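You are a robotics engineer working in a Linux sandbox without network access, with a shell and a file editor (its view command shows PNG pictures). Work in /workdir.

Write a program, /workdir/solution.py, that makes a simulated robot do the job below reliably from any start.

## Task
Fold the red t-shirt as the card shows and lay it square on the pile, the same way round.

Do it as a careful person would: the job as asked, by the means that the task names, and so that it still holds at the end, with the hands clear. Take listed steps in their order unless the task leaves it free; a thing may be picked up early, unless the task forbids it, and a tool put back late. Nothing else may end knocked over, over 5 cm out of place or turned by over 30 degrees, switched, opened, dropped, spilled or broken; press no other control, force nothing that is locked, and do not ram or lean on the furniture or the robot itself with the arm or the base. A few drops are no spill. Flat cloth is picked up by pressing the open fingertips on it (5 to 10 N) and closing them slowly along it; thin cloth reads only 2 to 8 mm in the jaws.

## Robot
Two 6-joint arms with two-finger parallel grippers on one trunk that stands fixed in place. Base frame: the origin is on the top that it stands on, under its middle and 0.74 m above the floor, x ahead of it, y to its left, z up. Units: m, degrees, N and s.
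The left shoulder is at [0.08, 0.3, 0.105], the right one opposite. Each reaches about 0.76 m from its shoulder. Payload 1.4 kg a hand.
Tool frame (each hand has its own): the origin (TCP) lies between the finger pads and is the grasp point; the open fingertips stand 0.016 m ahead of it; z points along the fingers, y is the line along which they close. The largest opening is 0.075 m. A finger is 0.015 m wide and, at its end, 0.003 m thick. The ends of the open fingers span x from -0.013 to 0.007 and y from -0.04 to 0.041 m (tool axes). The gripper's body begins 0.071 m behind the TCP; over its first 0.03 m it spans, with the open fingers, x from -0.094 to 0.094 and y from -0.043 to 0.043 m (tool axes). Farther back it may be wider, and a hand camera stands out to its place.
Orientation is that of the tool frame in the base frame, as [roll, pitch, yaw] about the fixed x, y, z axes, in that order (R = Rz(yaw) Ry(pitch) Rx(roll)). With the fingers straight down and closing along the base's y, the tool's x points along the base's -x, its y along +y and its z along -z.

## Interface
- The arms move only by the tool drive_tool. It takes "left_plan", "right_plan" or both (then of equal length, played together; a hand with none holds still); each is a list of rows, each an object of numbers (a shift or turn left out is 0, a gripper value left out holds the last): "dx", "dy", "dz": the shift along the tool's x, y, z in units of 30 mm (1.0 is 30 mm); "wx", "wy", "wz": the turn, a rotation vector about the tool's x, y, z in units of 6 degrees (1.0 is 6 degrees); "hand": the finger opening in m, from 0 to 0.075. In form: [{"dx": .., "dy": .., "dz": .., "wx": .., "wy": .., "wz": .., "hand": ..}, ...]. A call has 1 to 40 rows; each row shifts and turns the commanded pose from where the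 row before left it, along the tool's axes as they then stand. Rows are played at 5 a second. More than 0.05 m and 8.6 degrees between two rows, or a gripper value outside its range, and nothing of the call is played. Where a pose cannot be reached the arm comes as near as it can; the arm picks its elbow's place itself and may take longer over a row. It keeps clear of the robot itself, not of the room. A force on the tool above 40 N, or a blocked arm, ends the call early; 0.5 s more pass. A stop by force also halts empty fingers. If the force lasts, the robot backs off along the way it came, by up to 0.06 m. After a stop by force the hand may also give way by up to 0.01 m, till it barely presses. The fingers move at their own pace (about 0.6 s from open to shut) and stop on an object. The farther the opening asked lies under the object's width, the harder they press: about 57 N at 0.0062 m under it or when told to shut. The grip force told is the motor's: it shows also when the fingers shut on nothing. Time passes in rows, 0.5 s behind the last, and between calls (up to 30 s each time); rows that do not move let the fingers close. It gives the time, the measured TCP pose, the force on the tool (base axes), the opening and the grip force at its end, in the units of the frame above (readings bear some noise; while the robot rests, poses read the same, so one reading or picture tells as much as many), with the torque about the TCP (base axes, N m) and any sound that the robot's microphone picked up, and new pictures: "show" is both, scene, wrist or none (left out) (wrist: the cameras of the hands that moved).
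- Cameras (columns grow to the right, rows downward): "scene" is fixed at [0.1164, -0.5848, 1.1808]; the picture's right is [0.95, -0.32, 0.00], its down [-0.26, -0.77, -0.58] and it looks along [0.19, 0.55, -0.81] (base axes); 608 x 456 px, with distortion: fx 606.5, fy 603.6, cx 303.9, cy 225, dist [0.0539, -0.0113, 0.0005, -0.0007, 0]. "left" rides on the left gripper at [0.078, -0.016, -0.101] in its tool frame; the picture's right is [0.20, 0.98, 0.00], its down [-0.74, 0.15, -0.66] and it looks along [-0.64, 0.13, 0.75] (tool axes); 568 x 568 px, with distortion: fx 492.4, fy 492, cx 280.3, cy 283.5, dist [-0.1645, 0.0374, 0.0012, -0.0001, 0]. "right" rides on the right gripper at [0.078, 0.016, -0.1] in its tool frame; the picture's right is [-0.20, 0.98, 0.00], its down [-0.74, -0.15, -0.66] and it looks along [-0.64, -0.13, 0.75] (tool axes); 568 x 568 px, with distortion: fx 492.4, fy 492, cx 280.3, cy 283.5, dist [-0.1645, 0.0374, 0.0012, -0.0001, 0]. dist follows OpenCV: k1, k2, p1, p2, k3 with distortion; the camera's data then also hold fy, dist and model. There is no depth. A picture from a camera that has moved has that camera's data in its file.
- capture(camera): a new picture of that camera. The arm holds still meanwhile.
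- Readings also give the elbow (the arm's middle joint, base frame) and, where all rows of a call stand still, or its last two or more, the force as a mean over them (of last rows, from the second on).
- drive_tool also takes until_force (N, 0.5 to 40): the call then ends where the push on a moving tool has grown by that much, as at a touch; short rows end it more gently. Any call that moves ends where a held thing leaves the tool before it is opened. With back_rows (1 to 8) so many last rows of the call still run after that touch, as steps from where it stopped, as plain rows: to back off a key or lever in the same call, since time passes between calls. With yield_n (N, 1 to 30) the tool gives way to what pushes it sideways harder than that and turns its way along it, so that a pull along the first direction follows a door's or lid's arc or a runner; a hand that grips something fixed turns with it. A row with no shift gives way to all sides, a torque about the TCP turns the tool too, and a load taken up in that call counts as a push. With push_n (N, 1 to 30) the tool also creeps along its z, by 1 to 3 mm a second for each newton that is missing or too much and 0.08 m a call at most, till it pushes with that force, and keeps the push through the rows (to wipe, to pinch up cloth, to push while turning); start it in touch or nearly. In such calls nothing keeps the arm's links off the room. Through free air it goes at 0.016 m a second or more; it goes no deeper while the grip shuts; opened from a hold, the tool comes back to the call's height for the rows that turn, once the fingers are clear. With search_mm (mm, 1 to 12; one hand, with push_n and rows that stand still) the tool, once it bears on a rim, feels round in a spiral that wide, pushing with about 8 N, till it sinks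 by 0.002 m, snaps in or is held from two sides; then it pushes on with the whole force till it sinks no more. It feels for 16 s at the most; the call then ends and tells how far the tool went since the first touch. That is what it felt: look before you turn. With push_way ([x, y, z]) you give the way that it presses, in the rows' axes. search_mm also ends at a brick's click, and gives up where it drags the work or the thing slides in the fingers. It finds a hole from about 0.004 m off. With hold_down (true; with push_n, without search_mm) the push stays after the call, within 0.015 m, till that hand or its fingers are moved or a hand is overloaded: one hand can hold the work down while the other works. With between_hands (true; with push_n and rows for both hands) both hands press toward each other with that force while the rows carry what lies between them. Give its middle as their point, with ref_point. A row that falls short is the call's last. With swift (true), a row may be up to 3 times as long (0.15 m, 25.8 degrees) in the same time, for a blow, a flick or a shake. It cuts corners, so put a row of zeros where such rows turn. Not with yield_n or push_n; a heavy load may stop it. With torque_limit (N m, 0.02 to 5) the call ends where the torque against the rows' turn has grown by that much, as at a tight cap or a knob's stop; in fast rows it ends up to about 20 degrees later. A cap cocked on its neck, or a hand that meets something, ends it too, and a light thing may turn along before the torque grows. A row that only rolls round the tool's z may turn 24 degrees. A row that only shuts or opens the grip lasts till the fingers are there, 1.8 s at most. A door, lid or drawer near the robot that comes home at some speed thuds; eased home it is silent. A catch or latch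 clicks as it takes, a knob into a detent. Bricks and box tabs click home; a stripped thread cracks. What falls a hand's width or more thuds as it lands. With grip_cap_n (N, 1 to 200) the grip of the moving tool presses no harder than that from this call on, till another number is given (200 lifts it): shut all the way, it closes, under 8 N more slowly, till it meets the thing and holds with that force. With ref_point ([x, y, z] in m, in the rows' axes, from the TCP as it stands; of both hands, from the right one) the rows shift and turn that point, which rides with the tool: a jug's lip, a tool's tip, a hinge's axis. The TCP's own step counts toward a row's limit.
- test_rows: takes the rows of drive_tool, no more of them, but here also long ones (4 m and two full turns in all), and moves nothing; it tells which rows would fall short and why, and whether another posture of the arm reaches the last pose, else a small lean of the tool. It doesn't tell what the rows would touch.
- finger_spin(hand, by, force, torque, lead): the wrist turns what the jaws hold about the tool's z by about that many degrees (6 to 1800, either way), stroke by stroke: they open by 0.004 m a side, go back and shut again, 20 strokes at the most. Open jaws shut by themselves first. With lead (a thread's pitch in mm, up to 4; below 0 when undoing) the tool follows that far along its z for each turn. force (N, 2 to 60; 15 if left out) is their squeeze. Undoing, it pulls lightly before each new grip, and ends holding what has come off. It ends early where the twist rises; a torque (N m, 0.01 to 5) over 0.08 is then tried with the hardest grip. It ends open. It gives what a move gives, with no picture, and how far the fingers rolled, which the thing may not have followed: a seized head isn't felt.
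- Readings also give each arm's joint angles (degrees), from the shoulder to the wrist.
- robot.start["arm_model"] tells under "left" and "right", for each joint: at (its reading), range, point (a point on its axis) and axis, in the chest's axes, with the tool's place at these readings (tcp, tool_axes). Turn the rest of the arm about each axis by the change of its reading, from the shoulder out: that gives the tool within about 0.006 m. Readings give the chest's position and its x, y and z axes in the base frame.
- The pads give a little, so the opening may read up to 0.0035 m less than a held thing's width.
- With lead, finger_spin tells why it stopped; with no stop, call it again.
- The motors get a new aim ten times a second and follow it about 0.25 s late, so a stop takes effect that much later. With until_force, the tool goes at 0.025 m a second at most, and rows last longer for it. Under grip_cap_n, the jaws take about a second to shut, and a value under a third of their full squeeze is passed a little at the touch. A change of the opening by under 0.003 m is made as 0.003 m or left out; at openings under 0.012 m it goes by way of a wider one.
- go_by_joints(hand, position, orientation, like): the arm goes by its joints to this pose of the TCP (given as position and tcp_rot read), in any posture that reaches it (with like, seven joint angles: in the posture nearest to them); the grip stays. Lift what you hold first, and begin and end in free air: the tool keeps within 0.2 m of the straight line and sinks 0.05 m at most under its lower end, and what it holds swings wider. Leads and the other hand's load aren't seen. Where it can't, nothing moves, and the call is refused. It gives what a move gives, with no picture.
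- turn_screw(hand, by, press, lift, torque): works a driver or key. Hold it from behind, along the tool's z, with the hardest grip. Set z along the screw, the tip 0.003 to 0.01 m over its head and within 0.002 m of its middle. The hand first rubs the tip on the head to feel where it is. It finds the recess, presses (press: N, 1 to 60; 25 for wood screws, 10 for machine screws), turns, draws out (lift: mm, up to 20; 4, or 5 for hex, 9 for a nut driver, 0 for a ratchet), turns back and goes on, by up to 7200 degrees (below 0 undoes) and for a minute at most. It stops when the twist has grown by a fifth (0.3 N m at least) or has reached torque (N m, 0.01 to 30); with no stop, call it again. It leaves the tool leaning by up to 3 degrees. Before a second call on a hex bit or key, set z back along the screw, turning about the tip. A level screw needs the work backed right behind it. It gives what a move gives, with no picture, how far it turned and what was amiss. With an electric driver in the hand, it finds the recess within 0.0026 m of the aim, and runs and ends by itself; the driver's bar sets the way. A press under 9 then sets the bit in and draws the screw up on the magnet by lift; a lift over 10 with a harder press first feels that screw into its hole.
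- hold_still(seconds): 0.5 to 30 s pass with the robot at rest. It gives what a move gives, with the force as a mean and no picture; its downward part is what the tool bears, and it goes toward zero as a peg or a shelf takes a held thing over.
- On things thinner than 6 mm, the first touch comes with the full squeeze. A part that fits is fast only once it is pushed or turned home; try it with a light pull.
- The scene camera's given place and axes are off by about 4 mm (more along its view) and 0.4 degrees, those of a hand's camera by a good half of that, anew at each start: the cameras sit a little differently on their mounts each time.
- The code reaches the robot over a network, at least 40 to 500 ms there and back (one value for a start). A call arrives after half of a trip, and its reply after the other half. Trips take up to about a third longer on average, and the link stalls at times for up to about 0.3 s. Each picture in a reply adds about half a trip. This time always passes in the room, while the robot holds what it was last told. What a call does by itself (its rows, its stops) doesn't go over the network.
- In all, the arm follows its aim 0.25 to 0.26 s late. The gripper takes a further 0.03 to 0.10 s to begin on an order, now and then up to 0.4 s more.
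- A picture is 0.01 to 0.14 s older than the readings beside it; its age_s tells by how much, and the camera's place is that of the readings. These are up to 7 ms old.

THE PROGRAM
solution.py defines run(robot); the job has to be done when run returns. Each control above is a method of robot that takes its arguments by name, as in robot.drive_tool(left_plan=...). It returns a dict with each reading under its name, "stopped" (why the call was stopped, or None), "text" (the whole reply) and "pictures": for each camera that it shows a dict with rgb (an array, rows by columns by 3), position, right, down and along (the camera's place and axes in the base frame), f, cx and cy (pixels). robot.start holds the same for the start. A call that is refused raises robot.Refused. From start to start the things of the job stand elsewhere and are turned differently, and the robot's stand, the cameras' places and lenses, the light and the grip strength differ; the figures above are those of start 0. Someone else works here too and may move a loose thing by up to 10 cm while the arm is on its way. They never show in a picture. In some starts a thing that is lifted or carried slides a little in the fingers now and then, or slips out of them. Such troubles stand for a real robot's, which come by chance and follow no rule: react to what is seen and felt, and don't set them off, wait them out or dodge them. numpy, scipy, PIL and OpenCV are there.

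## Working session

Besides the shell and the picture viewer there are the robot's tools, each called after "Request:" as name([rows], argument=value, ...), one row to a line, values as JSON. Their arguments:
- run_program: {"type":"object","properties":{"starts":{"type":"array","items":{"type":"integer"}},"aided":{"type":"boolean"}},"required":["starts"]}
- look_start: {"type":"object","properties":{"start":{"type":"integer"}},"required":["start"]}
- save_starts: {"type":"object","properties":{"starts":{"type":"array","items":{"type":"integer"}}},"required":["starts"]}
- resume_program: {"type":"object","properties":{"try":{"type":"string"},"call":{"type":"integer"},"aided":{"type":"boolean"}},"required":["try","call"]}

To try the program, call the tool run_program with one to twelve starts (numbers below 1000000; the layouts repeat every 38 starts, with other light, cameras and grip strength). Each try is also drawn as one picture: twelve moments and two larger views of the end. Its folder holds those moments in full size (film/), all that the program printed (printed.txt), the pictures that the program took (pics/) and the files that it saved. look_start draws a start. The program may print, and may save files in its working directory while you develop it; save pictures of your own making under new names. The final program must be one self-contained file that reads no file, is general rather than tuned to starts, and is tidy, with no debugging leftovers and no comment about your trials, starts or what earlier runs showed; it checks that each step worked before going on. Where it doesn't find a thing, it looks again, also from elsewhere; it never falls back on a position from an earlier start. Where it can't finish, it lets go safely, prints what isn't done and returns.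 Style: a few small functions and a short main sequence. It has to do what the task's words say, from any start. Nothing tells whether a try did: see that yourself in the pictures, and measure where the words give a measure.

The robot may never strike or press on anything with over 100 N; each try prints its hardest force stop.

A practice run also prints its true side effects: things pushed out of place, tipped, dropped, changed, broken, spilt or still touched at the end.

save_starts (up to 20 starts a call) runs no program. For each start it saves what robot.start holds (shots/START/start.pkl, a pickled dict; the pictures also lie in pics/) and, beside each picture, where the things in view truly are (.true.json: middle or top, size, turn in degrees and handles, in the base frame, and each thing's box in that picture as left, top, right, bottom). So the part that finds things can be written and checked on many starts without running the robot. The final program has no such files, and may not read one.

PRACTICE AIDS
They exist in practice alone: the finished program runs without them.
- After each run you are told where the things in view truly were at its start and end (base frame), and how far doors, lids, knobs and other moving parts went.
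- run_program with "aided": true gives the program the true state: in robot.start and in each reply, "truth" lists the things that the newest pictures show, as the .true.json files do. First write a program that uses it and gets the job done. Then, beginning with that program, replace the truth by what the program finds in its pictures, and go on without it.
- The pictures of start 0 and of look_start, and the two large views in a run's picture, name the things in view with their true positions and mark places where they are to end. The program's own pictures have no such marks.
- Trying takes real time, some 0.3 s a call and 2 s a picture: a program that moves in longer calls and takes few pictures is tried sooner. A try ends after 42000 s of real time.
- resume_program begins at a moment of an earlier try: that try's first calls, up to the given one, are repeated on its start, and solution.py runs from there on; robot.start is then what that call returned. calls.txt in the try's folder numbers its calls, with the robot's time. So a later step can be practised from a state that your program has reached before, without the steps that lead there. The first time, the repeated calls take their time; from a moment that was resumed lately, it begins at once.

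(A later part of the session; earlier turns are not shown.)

```bash
cd /workdir/dev; cat parts/e_plan.py
```

```text
# ---------------------------------------------------------------------------------------------------- planning

HOVER = 0.09
DETOURS = grid([0.2, 0.5, 0.8], [0, -25, 25], [0, -20], [0, -20, 20], [0, -30], [0], [0])
LEANS = grid(np.arange(-40, 100, 8), np.arange(-36, 37, 12))


@dataclass
class Path:
    """Tips and axes of the hands: above the cloth, on it, along their way, and twice on leaving it."""
    hands: tuple
    tips: np.ndarray
    axes: np.ndarray
    spins: list
    cost: np.ndarray

    def step(self, k, shift=0.0, width=None, **options):
        tips = narrowed(self.tips[k], width) if width else self.tips[k]
        return Step(dict(zip(self.hands, zip(tips + shift, self.axes[k]))), **options)

    def steps(self, first, last, speed, spin=60, press=0):
        return [self.step(k, speed=speed, spin=spin, press=press) for k in range(len(self.tips))[first:last]]


def narrowed(pairs, width):
    middle = pairs.mean(-2, keepdims=True)
    return middle + unit(pairs - middle) * width / 2


def heading(pairs):
    """For each of a row of pairs of points, the direction from the second to the first."""
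    return np.unwrap(bearing(pairs[:, 0] - pairs[:, 1]), period=360)[:, None]


def nearer_hand(point):
    return "left" if point[1] > 0 else "right"


def stretch(hand, points):
    """Rough cost of a hand being too far out, too near its foot or behind the trunk."""
    foot, flat, z = BASE[hand][:2], points[..., :2], np.minimum(points[..., 2], 0.2)
    return (excess(norm(flat - foot) - 0.45 - z / 2, 0.075) + excess(0.2 + z / 4 - norm(flat - foot), 0.03)
            + excess(0.16 - off_line(np.zeros(2), foot, flat), 0.03))


def strain(pairs):
    """Rough cost of the worst of a row of (left, right) places of the hands."""
    left, right, a, b = level(pairs[..., 0, :]), level(pairs[..., 1, :]), level(BASE["left"]), level(BASE["right"])

    def parts(p, q, r, s):
        return np.cross(q - p, r - p)[..., 2] * np.cross(q - p, s - p)[..., 2] < 0

    apart = np.minimum(off_line(left, b, right), off_line(right, a, left))
    return (stretch("left", pairs[..., 0, :]) + stretch("right", pairs[..., 1, :])
            + excess(np.minimum(0.22, norm(left - right)) - apart, 0.035)
            + 50 * (parts(a, left, b, right) & parts(b, right, a, left))).max(-1)


def least_strain(pairs):
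    return np.minimum(strain(pairs), strain(pairs[..., ::-1, :]))


def left_first(pairs):
    """The slice that gives each hand the points of a row of pairs that suit it."""
    return slice(None, None, 1 if strain(pairs) < strain(pairs[:, ::-1]) else -1)


def risk(room, centres):
    """Cost of an arm's balls being near the robot or the room."""
    return excess(0.035 - own_gap(centres), 0.009) + np.minimum(excess(0.04 - room.clearance(centres), 0.014), 80)


def rated(room, hand, tips, axes):
    """Joint angles, balls and cost of poses."""
    q, margin = joints_for(hand, tips, axes)
    centres = balls(hand, q)
    return q, centres, excess(12 - margin, 5) + risk(room, centres)


def postures(room, hand, tips, yaw, wish, spins):
    """Axes, balls, cost and roll for each spin of the fingers, each point of a path and each lean of the hand."""
    out = np.unwrap(bearing(tips - BASE[hand]), period=360)
    wanted = np.unwrap(yaw, period=360) - out
    wanted = wrap(wanted[1] + spins[:, None]) + wanted - wanted[1]
    roll = np.clip(wanted, -105, 105)
    leans = toward(out - 90)[:, None] * LEANS[:, :1] + toward(out)[:, None] * LEANS[:, 1:]
    axes = turn(leans) @ tool(out + roll)[:, :, None]
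    axes[:, 1] = tool(yaw[1] + spins[:, None], np.linspace(-44, 44, len(LEANS)))
    q, centres, cost = rated(room, hand, tips[:, None], axes)
    care = np.where(tips[:, 2] < 0.1, 4, 0.5) + 8 * (np.arange(len(tips)) == 1)
    cost += (1 - dot(axes[..., 2], wish[:, None])) * care[:, None]
    cost += 300 * axes[..., 2, 1] ** 2 * (tips[:, 2:] == tips[1, 2])
    cost += ((wanted - roll) ** 2 * care / 4000 + (wrap(2 * spins[:, None]) / 60) ** 2 / len(tips))[..., None]
    return axes, centres, cost, q[..., 5]


def smoothest(axes, cost, roll):
    """Indices of the spin and of the leans that make the cheapest smooth path."""
    fingers, total, back = axes[..., 2], cost[:, 0], []
    for k in range(1, cost.shape[1]):
        bend = np.abs(1 - fingers[:, k] @ np.swapaxes(fingers[:, k - 1], 1, 2))
        flips = np.abs(roll[:, k, :, None] - roll[:, k - 1, None]) > 120
        ways = total[:, None] + (120 if k == 1 else 20) * bend ** 1.5 + 100 * flips
        back.append(ways.argmin(-1))
        total = ways.min(-1) + cost[:, k]
    spin, *leans = np.unravel_index(total.argmin(), total.shape)
    for best in back[::-1]:
        leans.insert(0, best[spin, leans[0]])
    return spin, np.arange(len(leans)), leans


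def clash(a, b):
    return excess(0.035 - gap(a, b), 0.011)


def plan(room, hands, tips, yaw, lean=0.45, slack=15, spins=None):
    """Finds the hands' orientations along tips (point, hand), which begin on the cloth and end where it is let go.

    The fingers close across yaw, give or take slack. At the end they point back by lean toward where they came
    from; with a lean below zero they point ahead all the way.
    """
    back = lean * unit(level(tips[-1] - tips[-2]))
    out = tips[-1] + 0.03 * unit(UP + back) + 0.006 * unit(back)
    yaw = np.pad(yaw + 0 * tips[..., 0], ((1, 2), (0, 0)), "edge")
    tips = np.r_[[tips[0] + HOVER * UP], tips, [out, out + 0.07 * UP]]
    inward = level(tips[:, ::-1] - tips)
    wish = unit(inward) * np.clip((0.24 - norm(inward)) * 3.5, 0, 0.45)[..., None] - UP
    wish[-4 if lean > 0 else 0:-1] -= back
    spins = spins or [grid(np.arange(-slack, slack + 1, 15), [0, 180]).sum(1)] * len(hands)
    axes, centres, cost, roll = zip(*[postures(room, hand, tips[:, i], yaw[:, i], unit(wish[:, i]), spins[i])
                                      for i, hand in enumerate(hands)])
    if len(hands) == 1:
        cost = [cost[0] + clash(centres[0], balls(HANDS[1 - HANDS.index(*hands)], PARKED))]
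    picks, meeting = list(map(smoothest, axes, cost, roll)), 0
    for i in (0, 1, 0) * (len(hands) - 1):
        other = centres[1 - i][picks[1 - i]]
        if clash(centres[i][picks[i]], other).sum() > 0.1:
            picks[i] = smoothest(axes[i], cost[i] + clash(centres[i], other[:, None]), roll[i])
        own = centres[i][picks[i]]
        meeting = np.maximum(clash(own, other), np.r_[clash((own[:-1] + own[1:]) / 2, (other[:-1] + other[1:]) / 2), 0])
    total = meeting + room.brushing(tips).sum(1) + sum(c[pick] for c, pick in zip(cost, picks))
    return Path(hands, tips, np.stack([a[pick] for a, pick in zip(axes, picks)], 1),
                [s[[pick[0]]] for s, pick in zip(spins, picks)], total)


def detours(room, starts, goals):
    """For both hands, joint angles to pass on the way to their goals, so as to keep off the room and each other."""
    vias, centres, cost, share = [], [], [], np.linspace(0, 1, 6)[1:, None]
    for hand in HANDS:
        start, goal = starts[hand], goals.get(hand, starts[hand])
        options = DETOURS if hand in goals else DETOURS[:1]
        via = np.clip(start + (goal - start) * options[:, :1] + options[:, 1:], LOW + 1, HIGH - 1)[:, None]
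        centres.append(balls(hand, np.concatenate([start + (via - start) * share, via + (goal - via) * share], 1)))
        cost.append((risk(room, centres[-1]) + excess(0.12 - centres[-1][..., :2, 2].min(-1), 0.02)).sum(1)
                    + norm(options[:, 1:]) / 10 + np.abs(options[:, 0] - 0.5))
        vias.append(via[:, 0])
    left, right = [np.argsort(c)[:20] for c in cost]
    total = cost[0][left, None] + cost[1][right] + clash(centres[0][left, None], centres[1][right]).sum(-1)
    i, j = np.unravel_index(total.argmin(), total.shape)
    return {hand: via for hand, via in zip(HANDS, (vias[0][left[i]], vias[1][right[j]])) if hand in goals}


def view_postures(room, hand, target, count):
    """Joint angles from which a hand's camera looks down on the target from different sides."""
    slant, side, spin, far = grid(np.arange(0, 57, 8), np.arange(0, 360, 30), np.arange(0, 360, 15), [0.35, 0.4]).T
    mount, ray = vec(0.081, -0.016 * SIDE[hand], -0.117), unit(vec(-0.45, 0.1 * SIDE[hand], 0.88))
    axes = turn(toward(side), slant) @ tool(spin) @ turn(unit(np.cross(ray, UP)), np.degrees(np.arccos(ray[2])))
    eyes = target - far[:, None] * (axes @ ray)
    tips = eyes - axes @ mount
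    q, _, cost = rated(room, hand, tips, axes)
    cost += slant / 10 + 15 * (0.4 - far) + excess(0.16 - tips[:, 2], 0.02)
    chosen = []
    for _ in range(count):
        chosen.append(cost.argmin())
        cost += 4 * np.exp(-(norm(eyes - eyes[chosen[-1]]) / 0.12) ** 2)
    return q[chosen]
```

```bash
cd /workdir/dev; cat parts/f_shirt.py
```

```text
# ------------------------------------------------------------------------------------------- the shirt's shapes

# Length, half the body's width, half the folded width, and how much cloth a pinch at an edge takes.
LENGTH, BODY, STRIP, BITE = 0.44, 0.155, 0.088, 0.022
# The width of the flap that a side fold makes at the hem, and how far above the hem that fold is pinched.
FLAP, HEM_GRIP = 0.068, 0.05
NECK = [(-0.05, -0.14), (-0.012, -0.058), (0, -0.05), (-0.008, 0), (0, 0.05), (-0.012, 0.058), (-0.05, 0.14)]
HALF_FOLDED = [(-0.19, -0.14), (-0.197, -0.18), (-0.115, -0.225), *NECK[:-1], (-0.03, STRIP),
               (-LENGTH, STRIP), (-LENGTH, -0.135), (-0.19, -0.14)]


def sided(outline, side):
    """An outline of a shirt whose left side (1) is folded in, for either side."""
    return (np.array(outline) * [1, side])[::side]


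def end_of(depth, half_width):
    """The outline of a square end at the origin, with its two sides."""
    return [(depth, half_width), (0, half_width), (0, -half_width), (depth, -half_width)]


def shows_print(shirt):
    return shirt.holes.sum() * CELL ** 2 > 0.001


def hem_frame(shirt, depth):
    """The pose of the hem, if it shows with so much of both sides. No end that is near the print is the hem."""
    hem, miss = shirt.fit(end_of(depth, BODY))
    near_print = shows_print(shirt) and np.median(local(hem, CELLS[shirt.holes])[:, 0]) < 0.14
    return hem if miss < 0.28 and not near_print else None


def flat_frame(shirt):
    """The pose of a shirt that lies spread out and where its hem ends, or None if it doesn't."""
    hem = hem_frame(shirt, 0.17)
    length = 0 if hem is None else shirt.extreme(hem, (1, 0), y=(-0.08, 0.08))[0]
    return (shifted(hem, length), -length) if 0.31 < length < 0.47 else None


def half_frame(shirt, side):
    """A half-folded shirt's pose, going by its folded edge, and how far its collar lies toward the open side."""
    pose, miss = shirt.fit(sided(HALF_FOLDED, side))
    if miss > 0.55:
        raise Failed("the first side is not folded in straight")
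    pose = shirt.fit(sided([(-0.04, STRIP), (-LENGTH, STRIP), (-LENGTH, 0)], side), pose, (0.02, 0.02, 5))[0]
    top = shirt.extreme(pose, (1, 0), y=(-0.08, 0.08))[0]
    collar = shirt.fit(sided(NECK[:-1], side), shifted(pose, top), (0.012, 0.035, 12))[0]
    return pose, -0.7 * side * local(pose, collar)[1]


def is_even(shirt, pose, side):
    """Whether a half-folded shirt has its full length, and a straight open side at about its due distance."""
    xs = np.linspace(0.03 - LENGTH, -0.25, 7)
    border = shirt.border(pose, -side, xs)
    line = np.polyval(np.polyfit(xs, border, 1), xs)
    return (shirt.extreme(pose, (1, 0), y=(-0.08, 0.08))[0] > -0.028 and np.abs(border - line).max() < 0.009
            and BODY - 0.042 < line.min() and line.max() < BODY + 0.025)


def packet_frame(shirt, angle):
    """Pose and size of a folded shirt whose collar points roughly along angle."""
    pose, size = np.r_[shirt.centre[:2], angle], PILE_SIZE
    for within in (30, 6):
        pose, miss = shirt.fit(box(*size), pose, (0.015, 0.015, within))
        low, high = np.percentile(local(pose, CELLS[shirt.mask])[:, :2], [2, 98], axis=0)
        pose, size = shifted(pose, *(low + high) / 2), (high - low) / 0.96
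    if miss > 0.8 or np.abs(size - PILE_SIZE).max() > 0.03 or beyond(pose, size, shirt.rim).max() > 0.025:
        raise Failed("the folded shirt is not square or not of the pile's size")
    return pose, size


def collar_marks(pile, pose):
    """How strongly dark seams show where the collar of a folded shirt at this pose would be."""
    patch, total = put(pose, grid(np.arange(0.04, 0.08, CELL), np.arange(-0.045, 0.045, CELL))), 0
    for view in pile.views:
        seams = np.abs(tints(view, 2)[2] - tints(view, 7)[2]) * view["unhidden"]
        total = total + at(from_above(view, np.dstack([seams, view["unhidden"]]), PILE_TOP), patch).sum(0)
    return total[0] / (total[1] + 1)


def pile_frame(pile):
    pose = pile.fit(PILE_OUTLINE)[0]
    pose = max(pose, shifted(pose, 0, 0, 180), key=lambda way: collar_marks(pile, way))
    pose, miss = pile.fit(PILE_OUTLINE, pose, (0.015, 0.015, 8))
    if miss > 0.5:
        raise Failed("the pile was not made out")
    return pose


# ------------------------------------------------------------------------------------------- where to work on it

PLACES = grid(np.arange(0.1, 0.56, 0.015), np.arange(-0.39, 0.4, 0.015), np.arange(-180, 180, 7.5))

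# The hands' way up from a packet's fold, and down onto the pile.
FLIP_GRIP = 0.068
FLIP_LIFT = np.array([[(x, y, z) for y in (FLIP_GRIP, -FLIP_GRIP)]
                      for x, z in ((-0.1, 0.006), (-0.068, 0.1), (-0.038, 0.25))])
FLIP_LAY = np.array([[(x, y, z + PILE_TOP) for y in (-FLIP_GRIP, FLIP_GRIP)] for x, z in (
    (0.145, 0.225), (0.118, 0.19), (0.08, 0.155), (0.02, 0.095), (-0.042, 0.035), (-0.085, 0.016))])


def arc(start, end):
    """The way of points that are folded over from start to end."""
    t = np.linspace(0, np.pi, 7)[:, None, None]
    rise = 0.42 * norm(end - start)[:, None] * np.sin(t)
    return start + (end - start) * (t / (2 * np.pi) + (1 - np.cos(t)) / 4) + rise * UP


def laying(length, far):
    """Distance from its end point, and height, along the way of a hand that lays down a hanging cloth.

    The hand starts at far; if that is less than the cloth's length, the rest is laid as a pleat.
    """
    near = 0.18 + (length - far) / 2
    slope = [(far - share * length, (0.98 - 0.96 * share) * length) for share in (0.55, 0.72)]
    if far < length:
        slope = [(near, length - 0.9 * (far - near)), (near - 0.02, 0.06)]
    between = ((far + slope[0][0]) / 2, (length + slope[0][1]) / 2 - 0.005)
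    return np.array([(far, length + 0.06), (far, length - 0.015), between, *slope, (0.04, 0.03), (0, 0.007)])


def laying_back(end, length, far, width):
    """The (left, right) places of hands that lay a cloth down along -x."""
    return np.array([[(end + x, y, z) for y in (width / 2, -width / 2)] for x, z in laying(length, far)])


def laying_sideways(side):
    """The (left, right) places of hands that lay a shirt down by the line of its first fold."""
    way = laying(STRIP + 0.24, STRIP + 0.29)
    way[0, 1] -= 0.03
    ends = (-0.017 - BITE, HEM_GRIP - LENGTH)[::side]
    return np.array([[(x, side * (STRIP - y), z) for x in ends] for y, z in way])


def on_trunk(x, half_width):
    """For all places, the cost of a rectangle of cloth being near the trunk."""
    trunk = -dot(turn(UP, -PLACES[:, 2]), level(PLACES)[:, None])
    return excess(0.08 - norm(trunk - np.clip(trunk, (x[0], -half_width, 0), (x[1], half_width, 0))), 0.015)


def lay_cost(room, lay):
    """For all places, the rough cost of the hands' way while they lay the shirt down."""
    way = np.r_[lay[1:], (lay[-4:-1] + lay[-3:]) / 2]
    return strain(put(PLACES, lay[[0, -3, -1]])) + room.brushing(put(PLACES, way)).sum((1, 2))


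def cheapest(rough, exact, places=PLACES, tries=7):
    """The least cost of all places, and that place. The exact cost is added for those of least rough cost."""
    guess, found = rough.copy(), []
    for _ in range(tries):
        k = guess.argmin()
        extra = 0.5 * exact(places[k]).cost.sum()
        found.append((rough[k] + extra, k))
        apart = norm(wrap(places - places[k]) / np.resize([0.04, 0.04, 12], places.shape[1]))
        guess = np.maximum(guess, rough + extra * np.exp(-apart ** 2))
    return min(found)[0], places[min(found)[1]]


def plan_fold(room, tips, yaw, lean):
    return plan(room, HANDS, tips[:, left_first(tips)], yaw, lean)


def plan_hang(room, grips, yaw, lay, slack=15, spins=None):
    """A path that lifts the shirt by its grips, spreads the hands above the start of lay, and goes along that."""
    halfway = level(0.65 * grips + 0.35 * lay[0]) + lay[0, 0, 2] / 2 * UP
    loose = min(norm(grips[0] - grips[1]), norm(lay[0, 0] - lay[0, 1]))
    tips = np.r_[[grips], narrowed(np.array([halfway, lay[0]]), loose), lay]
    return plan(room, HANDS, tips, yaw + heading(tips) - heading(tips)[0], slack=slack, spins=spins)


def strip_place(room, side):
    """Where to lay the shirt with this side folded in, so that the other folds can be made there."""
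    lay, outline = laying_sideways(side), along(sided(HALF_FOLDED, side), 0.11)[0]
    edge = np.array([(0.015 - LENGTH, -side * (BODY - 0.012), 0), (-0.125, -side * 0.225, 0)])
    hem = np.array([(0.012 - LENGTH, y, 0) for y in (0.063, -0.063)])
    second = arc(edge, edge * [1, -1, 1] - vec(0, 2 * side * STRIP))
    last = arc(hem, hem * [0, 1, 1] + (-0.03, 0, 0.018))
    rough = (2 * room.crowding(put(PLACES, outline), 0.02) + 6 * room.crowding(put(PLACES, edge), 0.04)
             + on_trunk((-LENGTH, 0), STRIP) + lay_cost(room, lay)
             + least_strain(put(PLACES, second[[0, -1]])) + 0.7 * least_strain(put(PLACES, last[::3])))
    return cheapest(rough, lambda place: plan_fold(room, put(place, last), place[2] + 90, 0.45), tries=14)


def fold_line(hem, side, border=BODY, middle=-0.008):
    """The (left, right) ends of the fold that takes in a shirt's right side (side 1) or its left."""
    return np.array([(-0.03, -side * (middle + STRIP)), (hem, -side * (border - FLAP))])[::side]


def first_cost(room, ends):
    return 2 * strain(ends[..., None, :, :]) + room.crowding(ends, 0.06) + room.brushing(ends).sum(-1)


def flat_lay(room, grips, yaw):
    """The hands' way to lay the shirt flat by its hem, with a pleat where the table is short."""
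    found = []
    for length in (0.41, 0.365, 0.32):
        lay = laying_back(BITE - length, LENGTH - BITE, length - BITE, 0.26)
        onward = [cost + first_cost(room, put(PLACES, fold_line(-length, side)))
                  for side, (cost, _) in room.strips.items()]
        rough = (lay_cost(room, lay) + on_trunk((-length, 0), BODY) + np.min(onward, 0)
                 + 0.5 * room.crowding(put(PLACES, [*NECK[::2], (-length, BODY), (-length, -BODY)]), 0.035)
                 + 0.1 * room.crowding(put(PLACES, [(-0.15, 0.22), (-0.15, -0.22)]), 0))
        cost, place = cheapest(rough, lambda place: plan_hang(room, grips, yaw, put(place, lay)))
        found.append((cost + excess(LENGTH - length, 0.05), put(place, lay)))
    return min(found, key=lambda option: option[0])[1]


def open_lay(room, grips, yaw):
    """The hands' way to lay the shirt down by its cuffs, so that they can reach its hem afterwards."""
    lay, hem = laying_back(-0.28, 0.36, 0.37, 0.455), put(PLACES, [(0, BODY), (0, -BODY)])
    lay[-2:, :, 2] += 0.02
    body = put(PLACES, grid([0.07, -0.056, -0.14, -0.224], [-0.15, -0.05, 0.05, 0.15]))
    rough = (lay_cost(room, lay) + on_trunk((-0.28, 0), 0.22) + 0.5 * room.brushing(hem).sum(1)
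             + room.crowding(hem, 0.07) + 2 * least_strain(hem[:, None]) + 3 * room.crowding(put(PLACES, lay[-1]), 0.05)
             + room.crowding(body, 0) + 8 * (room.distance(body) == 0).sum(1))
    return put(cheapest(rough, lambda place: plan_hang(room, grips, yaw, put(place, lay), 45))[1], lay)


def packet_crowding(room, poses, margin=0.02):
    return room.crowding(put(poses, grid([-0.5, 0, 0.5], [-0.5, 0, 0.5]) * PILE_SIZE), margin)


def out_of_the_way(room):
    """The nearest place for the pile that leaves room to spread the shirt out."""
    places = room.pile + grid(np.arange(-20, 21), np.arange(-20, 21), [0]) * 0.02
    shift = norm(places - room.pile)
    cost = (packet_crowding(room, places, 0.04) + 20 * shift + 2 * (shift > 0)
            + excess(0.5 - norm(level(places) - vec(0.25)), 0.035)
            + np.min([stretch(hand, level(places)) for hand in HANDS], 0))
    return places[cost.argmin()]


def between_packets(a, b):
    """The least width of the lane between folded shirts at two poses."""
    lines = np.stack([a[:, 2], a[:, 2] + 90, b[:, 2], b[:, 2] + 90])
    halves = sum(np.abs(toward(lines - pose[:, 2])[..., :2]) @ PILE_SIZE / 2 for pose in (a, b))
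    return (np.abs(dot(toward(lines), level(a - b))) - halves).max(0)


def turning_over(lift, lay):
    """The (left, right) way of hands that lift a packet, swing it round in front of the trunk and lay it down."""
    order = left_first(np.r_[lift, lay])
    ends = np.array([lift[-1], lay[0]])[:, order]
    angles, share = wrap(bearing(ends[:, 0] - ends[:, 1]) - 90) + 90, np.array([[1 / 3], [2 / 3]])
    middles = (1 - share) * ends[0].mean(0) + share * ends[1].mean(0)
    spans = FLIP_GRIP * toward(angles[0] + share * (angles[1] - angles[0])) * [[1], [-1]]
    return np.r_[lift[:, order], middles[:, None] + spans, lay[:, order]]


def plan_flip(room, lift, lay):
    tips = turning_over(lift, lay)
    return plan(room, HANDS, tips, heading(tips), lean=1.0)


def flip_places(room, packet):
    """Where the packet and the pile are to lie, so that both hands can turn the one over onto the other."""
    room.keep_off()
    spots = np.r_[[packet], PLACES[::5]]
    docks = room.pile - grid(np.arange(-0.26, 0.45, 0.02), np.arange(-0.44, 0.45, 0.02), [0])
    spot_cost = packet_crowding(room, spots) + 3 * (spots != packet).any(1) + np.abs(wrap(spots - packet)[:, 2]) / 45
    home = room.pile if room.home is None else room.home
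    dock_cost = packet_crowding(room, docks, 0.05) + 20 * np.abs(local(home, docks)).sum(1)
    options, rough = [], []
    for order in (1, -1):
        lifting = spot_cost + strain(put(spots, FLIP_LIFT[:, ::order]))
        landing = dock_cost + strain(put(docks, FLIP_LAY[:, ::order]))
        i, j = grid(np.argsort(lifting)[:1000], np.argsort(landing)[:100]).astype(int).T
        options.append(np.c_[spots[i], docks[j]])
        rough.append(lifting[i] + landing[j] + excess(0.04 - between_packets(spots[i], docks[j]), 0.012)
                     + excess(0.04 - between_packets(spots[i], (docks[j] + room.pile) / 2), 0.012))
    best = cheapest(np.concatenate(rough), lambda o: plan_flip(room, put(o[:3], FLIP_LIFT), put(o[3:], FLIP_LAY)),
                    np.concatenate(options), 12)[1]
    room.keep_off(room.pile)
    return best[:3], best[3:]


def slide_way(room, start, goal):
    """Poses by which a packet gets to the goal without brushing anything."""
    change = np.r_[(goal - start)[:2], wrap(goal[2] - start[2])]
    vias = grid(np.arange(-0.12, 0.13, 0.02), np.arange(-0.12, 0.13, 0.02), [0, 0.5, 1])
    vias = np.c_[vias[:, :2] + change[:2] / 2, vias[:, 2] * change[2]][:, None]
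    share = np.linspace(0, 1, 5)[1:, None]
    ways = start + np.concatenate([0 * vias, vias * share, vias + (change - vias) * share], 1)
    effort = ((np.diff(ways, axis=1) * [30, 30, 0.03]) ** 2).sum((1, 2))
    return ways[(packet_crowding(room, ways).sum(1) + effort).argmin()]


def plan_either(room, tips, yaw, lean, slack):
    """The path of whichever hand goes along tips better."""
    return min((plan(room, (hand,), tips[:, None], yaw[:, None], lean, slack) for hand in HANDS),
               key=lambda option: option.cost.sum())


def plan_slide(room, start, goal):
    """A path of the open fingertips on the middle of the packet, and where that ends up."""
    way = slide_way(room, start, goal)
    return plan_either(room, level(way), way[:, 2] + 90, 0, 90), goal


def plan_tow(room, start, goal):
    """A path of the shut fingertips on the pile, ahead of its middle so that it trails straight."""
    way = slide_way(room, start, np.r_[goal[:2], start[2]])
    tips = level(way) + 0.06 * unit(level(goal - start)) + PILE_TOP * UP
    return plan_either(room, tips, way[:, 2], 0, 90), way[-1]


def pushes(room, start, goal):
    """Yields cost, path and end of each push, square on the pile's lowest shirt, that brings it nearer the goal."""
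    for face, depth in zip((0, 90, 180, 270), np.tile(PILE_SIZE, 2) / 2):
        ahead, aside, _ = local(start + (0, 0, face), goal)
        for length in {min(ahead, 0.22), min(ahead, 0.11)} if ahead > 0.008 else ():
            change = np.clip([aside, wrap(goal[2] - start[2])], *np.outer([-length, length], [0.2, 90]))
            end = np.r_[put(start + (0, 0, face), (length, change[0]))[:2], start[2] + change[1]]
            way = np.linspace(start, end, 5)
            tips = put(way + (0, 0, face), (-depth - 0.01, 0, 0.011))
            tips[0] -= 0.03 * toward(start[2] + face)
            path = plan_either(room, tips, way[:, 2] + face, -0.8, 0)
            yield 3 + path.cost.sum() + packet_crowding(room, way).sum(), path, end


def plan_push(room, start, goal):
    """Path and end of the first of the pushes that best take the pile to the goal; no path if none would help."""
    def amiss(pose):
        return excess(norm((goal - pose)[:2]) - 0.012, 0.008) + excess(abs(wrap(goal[2] - pose[2])) - 12, 4)

    best, ways = (amiss(start), (None, start)), [(0, start, None)]
    for _ in range(5):
        ways = [(so_far + cost, end, first or (path, end)) for so_far, pose, first in ways if so_far + 3 < best[0]
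                for cost, path, end in pushes(room, pose, goal)]
        ways = sorted(ways, key=lambda way: way[0] + 100 * norm((goal - way[1])[:2]))[:4]
        best = min([best] + [(cost + amiss(end), first) for cost, end, first in ways], key=lambda option: option[0])
    return best[1]
```

```bash
cd /workdir/dev; cat parts/g_moves.py
```

```text
# ----------------------------------------------------------------------------------------------------- looking

def close_views(arms, room, target, count):
    hand = nearer_hand(target)
    return arms.tour(hand, view_postures(room, hand, target, count))


def wide_views(arms, postures):
    return [view for hand in HANDS for view in arms.tour(hand, mirrored(hand, postures))]


def find(arms, room, views, test, z):
    """The shape of a shirt, with more looks where the views miss it or cut it off."""
    try:
        shape = Shape(views, test, z, doubt=0.1)
    except Failed:
        views = views + wide_views(arms, np.r_[TABLE_VIEWS, ROOM_VIEWS])
        shape = Shape(views, test, z, doubt=0.3)
    for _ in range(3):
        blind = shape.rim[at(depth_in(shape.unseen), shape.rim) > -0.008]
        if len(blind) < 3:
            break
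        views = views + close_views(arms, room, blind[len(blind) // 2], 1)
        shape = Shape(views, test, z, doubt=0.1)
    return shape


def survey(arms, room, z=0.004):
    return find(arms, room, wide_views(arms, TABLE_VIEWS), is_red, z)


def inspect(arms, room, near, test, z):
    """The shape of a folded shirt, seen from right above it."""
    for _ in range(3):
        shape = find(arms, room, close_views(arms, room, vec(*near[:2], z), 3), test, z)
        if norm(shape.centre[:2] - near[:2]) < 0.05:
            break
        near = shape.centre
    return shape


def find_packet(arms, room, near, under=0.0):
    shirt = inspect(arms, room, near, is_red, under + 0.012)
    return shirt, *packet_frame(shirt, near[2])


def find_stack(arms, room, near):
    """The shirt on the pile, which has to cover the pile and show its front."""
    shirt, pose, size = find_packet(arms, room, near, PILE_TOP)
    blue, other = votes(shirt.views, is_blue, PILE_TOP - 0.005)
    if (beyond(pose, size, CELLS[(blue > 1.5) & (other < 0.5)]) > 0.02).sum() * CELL ** 2 > 0.0001:
        raise Failed("the shirt does not lie square on the pile")
    red, other = votes(shirt.views, is_red, shirt.z)
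    if ((other > red) & (beyond(pose, size, CELLS) < -0.02)).sum() * CELL ** 2 < 0.001:
        raise Failed("the shirt's front is not on top")
    return shirt, pose, size


def find_pile(arms, room, near):
    pile = inspect(arms, room, near, is_blue, 0.035)
    return pile, pile_frame(pile), PILE_SIZE


# ---------------------------------------------------------------------------------------------- handling cloth

def press_on(arms, shirt, path, opening, force):
    """Sets the open fingertips on the path's first point, unless the shirt has been moved."""
    if path.cost.max() > 150:
        raise Failed("the hands cannot make the next move")
    arms.travel({hand: arms.solve(hand, *goal) for hand, goal in path.step(0).goals.items()}, opening, show="wrist")
    if shirt.strayed([arms.view(hand) for hand in path.hands]) > 0.2:
        raise Missed("the shirt has been moved")
    arms.go(path.step(1, 0.03 * UP, speed=0.2), path.step(1, 0.002 * UP, rows=2), path.step(1, rows=1, press=force))


def pinch(arms, shirt, path, opening=0.036, force=6):
    press_on(arms, shirt, path, opening, force)
    arms.go(Step(dict.fromkeys(path.hands), 0), path.step(1, 0.02 * UP, rows=2))
    if not all(map(arms.holds, path.hands)):
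        raise Missed("the fingers shut on no cloth")


def carry(arms, path, first, last, speed):
    arms.go(*path.steps(first, last, speed))
    if not all(map(arms.holds, path.hands)):
        raise Failed("the cloth slipped out of the fingers")


def let_go(arms, path, opening=0.02):
    arms.go(Step(dict.fromkeys(path.hands), opening), path.step(-2, speed=0.08), path.step(-1))
    arms.park()


def tighten(arms, path, k, lag):
    """Draws the hands apart at a point of the path until the cloth holds them back; returns their distance."""
    for width in np.arange(arms.span() + lag, 0.55, lag):
        arms.go(path.step(k, width=width, speed=0.2))
        if width - arms.span() > lag:
            break
    return arms.span()


def hang_and_lay(arms, room, shirt, grips, yaw, lay, opening=0.036, slack=15, lag=0.015):
    """Pinches the shirt at grips, lets it hang from a taut edge and lays it down along lay."""
    path = plan_hang(room, grips, yaw, lay, slack)
    pinch(arms, shirt, path, opening)
    carry(arms, path, 2, 4, 0.2)
    path = plan_hang(room, grips, yaw, narrowed(lay, tighten(arms, path, 3, lag) - 0.002), spins=path.spins)
    for first, last, speed in ((4, 5, 0.1), (5, 6, 0.1), (6, -2, 0.13)):
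        carry(arms, path, first, last, speed)
    let_go(arms, path)
    return path.tips[-3]


def fold_over(arms, room, shirt, points, inward, land, speed, lean):
    """Pinches the shirt's edge near two points and folds it over; land tells where the held cloth goes."""
    edge = np.array([shirt.edge(point, inward) for point in points])
    tips = arc(edge + BITE * inward, land(edge + BITE * inward))
    tips[0] = edge + 0.01 * inward
    path = plan_fold(room, tips, bearing(inward) + 90, lean)
    pinch(arms, shirt, path)
    carry(arms, path, 2, 5, speed)
    carry(arms, path, 5, -2, speed)
    let_go(arms, path)


def slide(arms, path, force):
    """Takes the fingertips, which touch the packet or the pile, along a path that slides it over the table."""
    for k in range(2, len(path.tips) - 2):
        arms.go(path.step(k, speed=0.08, spin=40, press=force))
        lag = level(path.tips[k, 0] - arms.pose(path.hands[0])[0])
        if norm(lag) > 0.045:
            raise Missed("the fingertips have stuck")
    arms.go(path.step(-3, lag, speed=0.04, press=force), path.step(-2, speed=0.1), path.step(-1))
    arms.park()


def put_down(arms):
    """Lays whatever the hands hold up on free table, lets go and parks them."""
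    lifted = [hand for hand in HANDS if arms.holds(hand) and arms.pose(hand)[0][2] > 0.05]
    for z in (0.25, 0.04) if lifted else ():
        goals = dict.fromkeys(HANDS, PARKED)
        for hand in lifted:
            spot = arms.room.open_spot() + vec(0, 0.12 * SIDE[hand] * (len(lifted) - 1), z)
            goals[hand] = spot, tool(bearing(spot - BASE[hand]))
        with suppress(Failed):
            arms.go(Step(goals, speed=0.15))
    poses = {hand: arms.pose(hand) for hand in HANDS}
    low = {hand: (level(tip) + HOVER * UP, axes) for hand, (tip, axes) in poses.items() if tip[2] < HOVER}
    with suppress(Failed):
        arms.go(Step(dict.fromkeys(HANDS), 0.04), Step(low, speed=0.15))
    with suppress(Failed):
        arms.park()


@contextmanager
def may_miss(arms):
    """Lets go after a missed hold, so that the step can be tried again."""
    try:
        yield
    except Missed as trouble:
        print("Looking again:", trouble)
        put_down(arms)


def persistent(step):
    """Repeats a step, which begins with a look, while it misses its hold."""
    def tries(arms, room, *known):
        for _ in range(3):
            with may_miss(arms):
                return step(arms, room, *known)
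        raise Failed("the fingers got no hold of the shirt")
    return tries
```

```bash
cd /workdir/dev; cat parts/h_job.py; cat harness.py x_log.py x_full.py
```

```text
# ----------------------------------------------------------------------------------------------------- the job

# How a thing is slid: the look for it, the way of the fingertips, their opening and their force.
SLIDE_PACKET = find_packet, plan_slide, 0.075, 5
TOW_PILE = find_pile, plan_tow, 0, 6
PUSH_STACK = find_stack, plan_push, 0.075, 0


def far_corners(room, shirt, held):
    """Two corners of a crumpled shirt that lie far apart, other than its collar and the pair held last."""
    points, outward = shirt.tips()
    if len(points) < 2:
        points, outward = along(shirt.rim, 0.05)
    pairs = np.stack(np.broadcast_arrays(points[:, None], points), 2)
    apart = norm(points[:, None] - points)
    doubt = room.crowding(points[:, None], 0.015) / 30
    if shirt.mask.sum() * CELL ** 2 < 0.05:
        tail = at(depth_in(shirt.depth > 0.05), points).argmin()
        doubt += apart[tail] < 0.05
    worth = apart - least_strain(pairs[:, :, None]) / 300 - (apart < 0.1)
    if held is not None:
        again = norm(level(points[:, None] - held)).min(1) < 0.07
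        worth -= again[:, None] & again
    first = (worth.max(1) - doubt).argmax()
    both = [first, (worth[first] - doubt).argmax()]
    return points[both], outward[both]


def lay_by_corners(arms, room, shirt, held):
    corners, outward = far_corners(room, shirt, held)
    order = left_first(corners[None])
    grips, yaw = (corners - 0.018 * outward)[order], bearing(outward)[order]
    return hang_and_lay(arms, room, shirt, grips, yaw, open_lay(room, grips, yaw), opening=0.045, slack=45, lag=0.025)


def lay_by_hem(arms, room, shirt, hem):
    inward, yaw = toward(hem[2]), hem[2] + 90
    grips = np.array([shirt.edge(point, inward) + 0.012 * inward for point in put(hem, [(0, 0.133), (0, -0.133)])])
    grips = grips[left_first(grips[None])]
    return hang_and_lay(arms, room, shirt, grips, yaw, flat_lay(room, grips, yaw), opening=0.04)


def spread_out(arms, room):
    """Hangs the shirt from far corners until its hem shows, and lays it flat by the hem."""
    held, by_hem = None, 0
    for _ in range(10):
        shirt = survey(arms, room)
        frame = by_hem and flat_frame(shirt)
        if frame:
            return shirt, *frame
        hem = hem_frame(shirt, 0.11)
        with may_miss(arms):
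            by_hem = by_hem + 1 if hem is not None and by_hem < 2 else 0
            held = lay_by_hem(arms, room, shirt, hem) if by_hem else lay_by_corners(arms, room, shirt, held)
    raise Failed("the shirt would not lie flat")


def lay_over(arms, room, shirt, pose, line, side):
    """Hangs the shirt from the line of a side fold and lays it on its other face, with that side folded in."""
    inward = toward(pose[2] + np.array([180, 0]))[::side]
    edge = np.array([shirt.edge(point, way) for point, way in zip(put(pose, line), inward)])
    grips = edge + np.array([[0.02], [HEM_GRIP]])[::side] * inward
    lay = put(room.strips[side][1], laying_sideways(side))
    hang_and_lay(arms, room, shirt, grips, pose[2], lay, opening=(0.036, 0.045)[::side])


@persistent
def turn_flat_shirt(arms, room):
    """Spreads the shirt and turns it over once; returns the side that is folded in and whether it is face down."""
    shirt, pose, hem = spread_out(arms, room)
    side = min(room.strips, key=lambda s: room.strips[s][0] + first_cost(room, put(pose, fold_line(hem, s))))
    lay_over(arms, room, shirt, pose, fold_line(hem, side), side)
    return side, shows_print(shirt)


def fold_sides(arms, room, side, face_down):
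    """Turns the shirt over till it is face down with one side folded in well, then folds in the other side."""
    for _ in range(5):
        shirt = survey(arms, room)
        pose, middle = half_frame(shirt, side)
        face_down = face_down and not shows_print(shirt)
        with may_miss(arms):
            if face_down and abs(middle) < 0.02 and is_even(shirt, pose, side):
                return fold_second_side(arms, room, shirt, pose, side, np.clip(middle, 0, 0.008))
            border = shirt.border(pose, -side, [HEM_GRIP - LENGTH])[0]
            lay_over(arms, room, shirt, pose, fold_line(-LENGTH, side, border, middle), side)
            face_down = not face_down
    raise Failed("the first side would not fold in evenly")


def fold_second_side(arms, room, shirt, pose, side, wider):
    """Folds the hem's corner and the sleeve over; returns the pose of the strip."""
    hem = shirt.extreme(pose, (-1, -side), x=(-1, -0.3)) + vec(0.018)
    cuff = shirt.extreme(pose, (0.3, -side), x=(-0.25, 1)) + vec(-0.018, side * 0.01)
    fold = np.array([vec(0, -side * y) for y in (min(STRIP, -side * hem[1] - 0.058), STRIP + wider)])

    def land(points):
        return put(pose, local(pose, points) * [1, -1, 1] + 2 * fold + 0.008 * UP)

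    fold_over(arms, room, shirt, put(pose, [hem, cuff]), toward(pose[2] + 90 * side), land, 0.1, 0.9)
    return shifted(pose, 0, -side * wider / 2)


@persistent
def fold_hem(arms, room, near):
    """Folds the hem up to the collar; returns the pose of the packet."""
    shirt = survey(arms, room, 0.006)
    xs = np.linspace(0.03 - LENGTH, -0.05, 10)
    left, right = shirt.border(near, 1, xs), shirt.border(near, -1, xs)
    slope, offset = np.polyfit(xs, (left - right) / 2, 1)
    strip = shifted(near, 0, offset, np.degrees(slope))
    if np.abs(local(strip, shirt.rim)[:, 1]).max() > STRIP + 0.022 or (left + right).min() < 2 * STRIP - 0.05:
        raise Failed("the sides are not folded in straight")
    corners = np.array([shirt.extreme(strip, (-1, side)) - vec(0, 0.02 * side) for side in (1, -1)])
    top = shirt.extreme(strip, (1, 0))[0]
    crease = top - PILE_SIZE[0] - 0.018
    land = put(strip, (corners - corners.mean(0)) * [0, 1, 0] + vec(2 * crease - corners[:, 0].mean() - BITE, 0, 0.02))
    fold_over(arms, room, shirt, put(strip, corners), toward(strip[2]), lambda _: land, 0.13, 0.45)
    return shifted(strip, top - PILE_SIZE[0] / 2)


def bring(arms, room, means, near, goal, within):
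    """Slides a thing until it lies within (distance, angle) of the goal; returns its pose."""
    look, plan_way, opening, force = means
    for _ in range(9):
        shape, near, _ = look(arms, room, near)
        if look is not find_packet:
            room.pile = near
        if norm(near[:2] - goal[:2]) < within[0] and abs(wrap(near[2] - goal[2])) < within[1]:
            return near
        path, end = plan_way(room, near, goal)
        if path is None:
            return near
        with may_miss(arms):
            press_on(arms, shape, path, opening, force)
            if look is not find_packet:
                room.home, room.pile = near if room.home is None else room.home, end
            slide(arms, path, force)
            near = end
    raise Failed("a folded shirt would not slide into place")


@persistent
def turn_over(arms, room, near):
    """Lifts the packet by its fold and lays it on the pile, on its other face."""
    room.pile = find_pile(arms, room, room.pile)[1]
    room.keep_off(room.pile)
    shirt, pose, size = find_packet(arms, room, near)
    inward, fold = toward(pose[2]), put(pose, [(-size[0] / 2, y) for y in (FLIP_GRIP, -FLIP_GRIP)])
    edge = np.array([shirt.edge(point, inward) for point in fold])
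    lift = edge + (FLIP_LIFT[..., :1] + PILE_SIZE[0] / 2) * inward + FLIP_LIFT[..., 2:] * UP
    path = plan_flip(room, lift, put(room.pile, FLIP_LAY))
    pinch(arms, shirt, path, 0.05, 8)
    for first, last, speed in ((2, 7, 0.12), (7, 9, 0.1), (9, -2, 0.1)):
        carry(arms, path, first, last, speed)
    let_go(arms, path, 0.025)


def pat_smooth(arms, room, shirt, pose):
    """Pats the shirt on the pile down where it stands up."""
    cells = put(pose, np.stack(np.meshgrid(np.arange(-0.12, 0.12, 0.001), np.arange(-0.1, 0.1, 0.001)), -1))
    heights, sure = relief(shirt.views, cells, PILE_TOP + np.arange(0, 0.06, 0.002))
    heights = cv2.GaussianBlur((heights - PILE_TOP) * (sure > 0.2) * (shirt.inside(cells) > 0.012), (0, 0), 3)
    for _ in range(4):
        if heights.max() < 0.031:
            return
        bump = cells.reshape(-1, 3)[heights.argmax()]
        heights[norm(cells - bump) < 0.04] = 0
        path = plan_either(room, bump + (PILE_TOP + np.array([[0.012], [0.013]])) * UP, np.full(2, pose[2] + 90), 0, 0)
        with may_miss(arms):
            press_on(arms, shirt, path, 0.03, 0)
            arms.go(path.step(0, speed=0.15))
            arms.park()


def stack(arms, room, packet):
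    """Draws the pile within reach of both hands and turns the packet over onto it; returns its pose there."""
    room.pile = find_pile(arms, room, room.pile)[1]
    spot, dock = flip_places(room, packet)
    spot = bring(arms, room, SLIDE_PACKET, packet, spot, (0.02, 10))
    room.keep_off(spot)
    bring(arms, room, TOW_PILE, room.pile, dock, (0.035, 180))
    turn_over(arms, room, spot)
    shirt, pose, size = find_stack(arms, room, room.pile)
    if np.abs(size - PILE_SIZE).max() > 0.019 or beyond(pose, size, shirt.rim).max() > 0.016:
        raise Failed("the shirt on the pile is not neat")
    pat_smooth(arms, room, shirt, pose)
    return pose


def push_home(arms, room, near):
    room.keep_off()
    pose = bring(arms, room, PUSH_STACK, near, room.home, (0.015, 12))
    if norm(local(room.home, pose)) > 0.045 or abs(wrap(pose[2] - room.home[2])) > 28:
        raise Failed("the pile is not back in its place")


def take_off_pile(arms, room):
    """Lays the shirt on the table, if any of it lies on the pile."""
    for _ in range(4):
        room.keep_off(room.pile)
        shirt = find(arms, room, close_views(arms, room, vec(*room.pile[:2], PILE_TOP), 3), is_red, PILE_TOP)
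        depth = np.minimum(shirt.depth, -beyond(room.pile, PILE_SIZE, CELLS))
        if depth.max() < 0.015:
            return
        grip, spot = CELLS[depth >= min(depth.max(), 0.05)], room.open_spot()
        grip = level(grip[norm(grip - spot).argmin()])
        tips = np.array([grip, grip, (grip + spot) / 2, spot, spot]) + np.outer([PILE_TOP, 0.2, 0.33, 0.3, 0.04], UP)
        path = plan_either(room, tips, np.full(5, room.pile[2]), 0, 90)
        with may_miss(arms):
            pinch(arms, shirt, path, 0.045)
            carry(arms, path, 2, -2, 0.15)
            let_go(arms, path, 0.04)
    raise Failed("the shirt would not come off the pile")


def prepare(arms):
    """Calibrates the arms, charts the room, draws the pile aside if it is in the way, and chooses where to work."""
    if arms.room:
        take_off_pile(arms, arms.room)
    arms.park()
    room = arms.room = Room(*calibrate(arms), home=arms.room and arms.room.home)
    room.pile = find_pile(arms, room, room.pile)[1]
    room.keep_off()
    bring(arms, room, TOW_PILE, room.pile, out_of_the_way(room), (0.03, 180))
    room.keep_off(room.pile)
    room.strips = {side: strip_place(room, side) for side in (1, -1)}
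    return room


def fold_and_stack(arms):
    room = prepare(arms)
    side, face_down = turn_flat_shirt(arms, room)
    strip = fold_sides(arms, room, side, face_down)
    packet = fold_hem(arms, room, strip)
    pile = stack(arms, room, packet)
    if room.home is not None:
        push_home(arms, room, pile)


def put_pile_back(arms, room):
    take_off_pile(arms, room)
    room.keep_off()
    bring(arms, room, TOW_PILE, room.pile, room.home, (0.025, 180))


def succeeds(job, arms, *known):
    """Whether a job gets done; where it doesn't, the hands let go."""
    try:
        job(arms, *known)
        return True
    except Failed as trouble:
        print("Letting go:", trouble)
        put_down(arms)
        return False


def run(robot):
    arms = Arms(robot)
    if any(succeeds(fold_and_stack, arms) for _ in range(ATTEMPTS)):
        print("The shirt is folded and lies on the pile.")
        return
    print("Not done: the shirt does not lie neatly folded on the pile.")
    if arms.room and arms.room.home is not None and not succeeds(put_pile_back, arms, arms.room):
        print("Not done: the pile is not back in its place.")


# ==== development harness (not part of the final program) ====
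import os as _os, pickle as _pickle, sys as _sys, time as _time, traceback as _tb
_KNOWN = {h + '_' + k for h in HANDS for k in ('position', 'tcp_rot', 'contact_force', 'mean force', 'ft_torque', 'opening', 'grasp_force', 'joint angles', 'elbow')} | {'time_s', 'chest position', 'chest axes', 'head pan, tilt'}
_LOG = []; _FILE = [None]; _STATE = {}
def note(*a):
    if _FILE[0] is None: _FILE[0] = open('notes.txt', 'w')
    print(*[np.round(x, 3).tolist() if isinstance(x, (np.ndarray, float, np.floating)) else x for x in a], file=_FILE[0], flush=True)
def _pack(v): return {**v, 'rgb': cv2.imencode('.jpg', v['rgb'], [cv2.IMWRITE_JPEG_QUALITY, 93, cv2.IMWRITE_JPEG_SAMPLING_FACTOR, cv2.IMWRITE_JPEG_SAMPLING_FACTOR_444])[1], 'unhidden': None}
class Spy:
    def __init__(s, robot): s.r = robot; s.start = robot.start; s.Refused = robot.Refused; s.n = 0
    def drive_tool(s, **k):
        f = _sys._getframe(2); names = []
        while f and len(names) < 4:
            if not f.f_code.co_name.startswith(('<', '_')) and f.f_code.co_name not in ('travel', 'tries', 'go', 'play') and f.f_code.co_name not in names: names.append(f.f_code.co_name)
            f = f.f_back
        if names[0] in _STATE.get('scene', ()) and names[:2] != ['park', 'tour']: k['show'] = 'both' if k['show'] == 'wrist' else 'scene'
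        t = _time.time(); r = s.r.drive_tool(**k); s.n += 1; A = _STATE['arms']; A.reply = r
        hands = [h for h in HANDS if h + '_plan' in k]
        extra = [l[:220] for l in r['text'].split('\n') if l and l.split(':')[0].strip() not in _KNOWN and 'joints allow' not in l and 'so far' not in l]
        note('#%d' % s.n, '<'.join(names[:3]), 't=%.0f real=%.0f rows=%d%s' % (r['time_s'], _time.time() - t, len(k[hands[0] + '_plan']), 'S' * k['swift']),
             *['%s%s e%s F%s o%.4f' % (h[0], np.round(A.pose(h)[0] * 1e3).astype(int).tolist(), np.round((A.pose(h)[0] - posed(h, A.q[h], A.errors[h])[0]) * 1e3).astype(int).tolist(), np.round(r[h + '_contact_force']).astype(int).tolist(), r[h + '_opening']) for h in hands], *extra)
        if extra: print('#%d' % s.n, names[:2], *[e[:150] for e in extra])
        _LOG.append(dict(n=s.n, names=names, time=r['time_s'], truth=r.get('truth'), pics={c: _pack(A.view(c) if c in HANDS else p) for c, p in r['pictures'].items()},
                         tips={h: A.pose(h) for h in HANDS}, state=_pickle.dumps({a: getattr(A, a) for a in ('q', 'sent', 'way', 'push', 'errors')})))
        return r
    def go_by_joints(s, **k):
        r = s.r.go_by_joints(**k); s.n += 1; note('#%d anchor' % s.n, k['hand']); return r
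_init = Arms.__init__
def _spied(s, robot): _STATE['arms'] = s; _init(s, Spy(robot))
Arms.__init__ = _spied
def save():
    A = _STATE['arms']
    _pickle.dump(dict(log=_LOG, optics=A.optics, errors=A.errors, **{k: v for k, v in _STATE.items() if k != 'arms'}), open('log.pkl', 'wb'))
def start_no(): return int(_os.getcwd().split('start')[-1].split('_')[0])
def resumed(robot, run):
    A = Arms(robot); D = _pickle.load(open(f'/workdir/runs/{run}/log.pkl', 'rb'))
    e = min(D['log'], key=lambda l: abs(l['time'] - robot.start['time_s'])); print('resumed at', e['n'], e['names'], e['time'], robot.start['time_s'])
    for k, v in _pickle.loads(e['state']).items(): setattr(A, k, v)
    A.optics = D['optics']; A.robot.n = e['n']; return A, D
def _who(k=2):
    f = _sys._getframe(k)
    while f.f_code.co_name.startswith(('<', '_')): f = f.f_back
    return f.f_code.co_name
def _watch(owner, name, tell):
    inner = owner[name] if isinstance(owner, dict) else getattr(owner, name)
    def _outer(*a, **k):
        try: r = inner(*a, **k)
        except Failed as e:
            note('   ', name + '<' + _who(), 'FAILED', str(e)); raise
        note('   ', name + '<' + _who(), *tell(r, *a, **k)); return r
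    owner.__setitem__(name, _outer) if isinstance(owner, dict) else setattr(owner, name, _outer)
_G = globals()
_watch(Shape, 'fit', lambda r, *a, **k: r)
_watch(Shape, 'strayed', lambda r, *a: [r])
_watch(_G, 'tighten', lambda r, *a: [r])
_watch(_G, 'packet_frame', lambda r, s, *a: [*r, 'out', beyond(*r, s.rim).max()])
_watch(_G, 'shows_print', lambda r, s: [r, int(s.holes.sum())])
_watch(_G, 'strip_place', lambda r, *a: r)
_watch(_G, 'out_of_the_way', lambda r, *a: [r])
_watch(_G, 'flip_places', lambda r, *a: r)
_watch(_G, 'pile_frame', lambda r, *a: [r])
_watch(_G, 'half_frame', lambda r, s, side: ['side', side, 'off', r[1], 'even', is_even(s, r[0], side), s.border(r[0], -side, np.linspace(0.03 - LENGTH, -0.22, 7))])
_watch(_G, 'flat_frame', lambda r, s: r or [None])
_watch(_G, 'relief', lambda r, *a: [np.percentile(r[0][r[1] > .2] - PILE_TOP, [10, 50, 90, 99])])
_press_on = press_on
def press_on(arms, shirt, path, *a):
    note('    path', _who(), np.round(path.cost).astype(int).tolist(), 'spins', [int(s[0]) for s in path.spins], 'cpu %.0f rss %d' % (_time.process_time(), __import__('resource').getrusage(0).ru_maxrss // 1024))
    _STATE.setdefault('paths', []).append(dict(n=arms.robot.n, tips=path.tips, hands=path.hands, rim=shirt.rim)); save()
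    return _press_on(arms, shirt, path, *a)
_Room = Room.__init__
def _room(s, *a, **k): _Room(s, *a, **k); _STATE['room'] = dict(free=s.free, fixed=s.fixed.astype(np.float32), from_card=s.from_card, home=None)
Room.__init__ = _room
_run = run
_T0 = _time.time(); _LIMIT = 55; _fas = fold_and_stack
class _Late(Exception): pass
def fold_and_stack(arms):
    if _time.time() - _T0 > 60 * _LIMIT: raise _Late
    note('=== ATTEMPT at min %.0f' % ((_time.time() - _T0) / 60))
    try: return _fas(arms)
    except Failed as e: note('=== FAILED', str(e)); raise
def run(robot):
    _STATE['scene'] = ('carry', 'pinch', 'park', 'slide')
    try: _run(robot)
    except _Late: print('late')
    except Exception: _tb.print_exc(limit=-3, file=_sys.stdout)
    finally: save()
```

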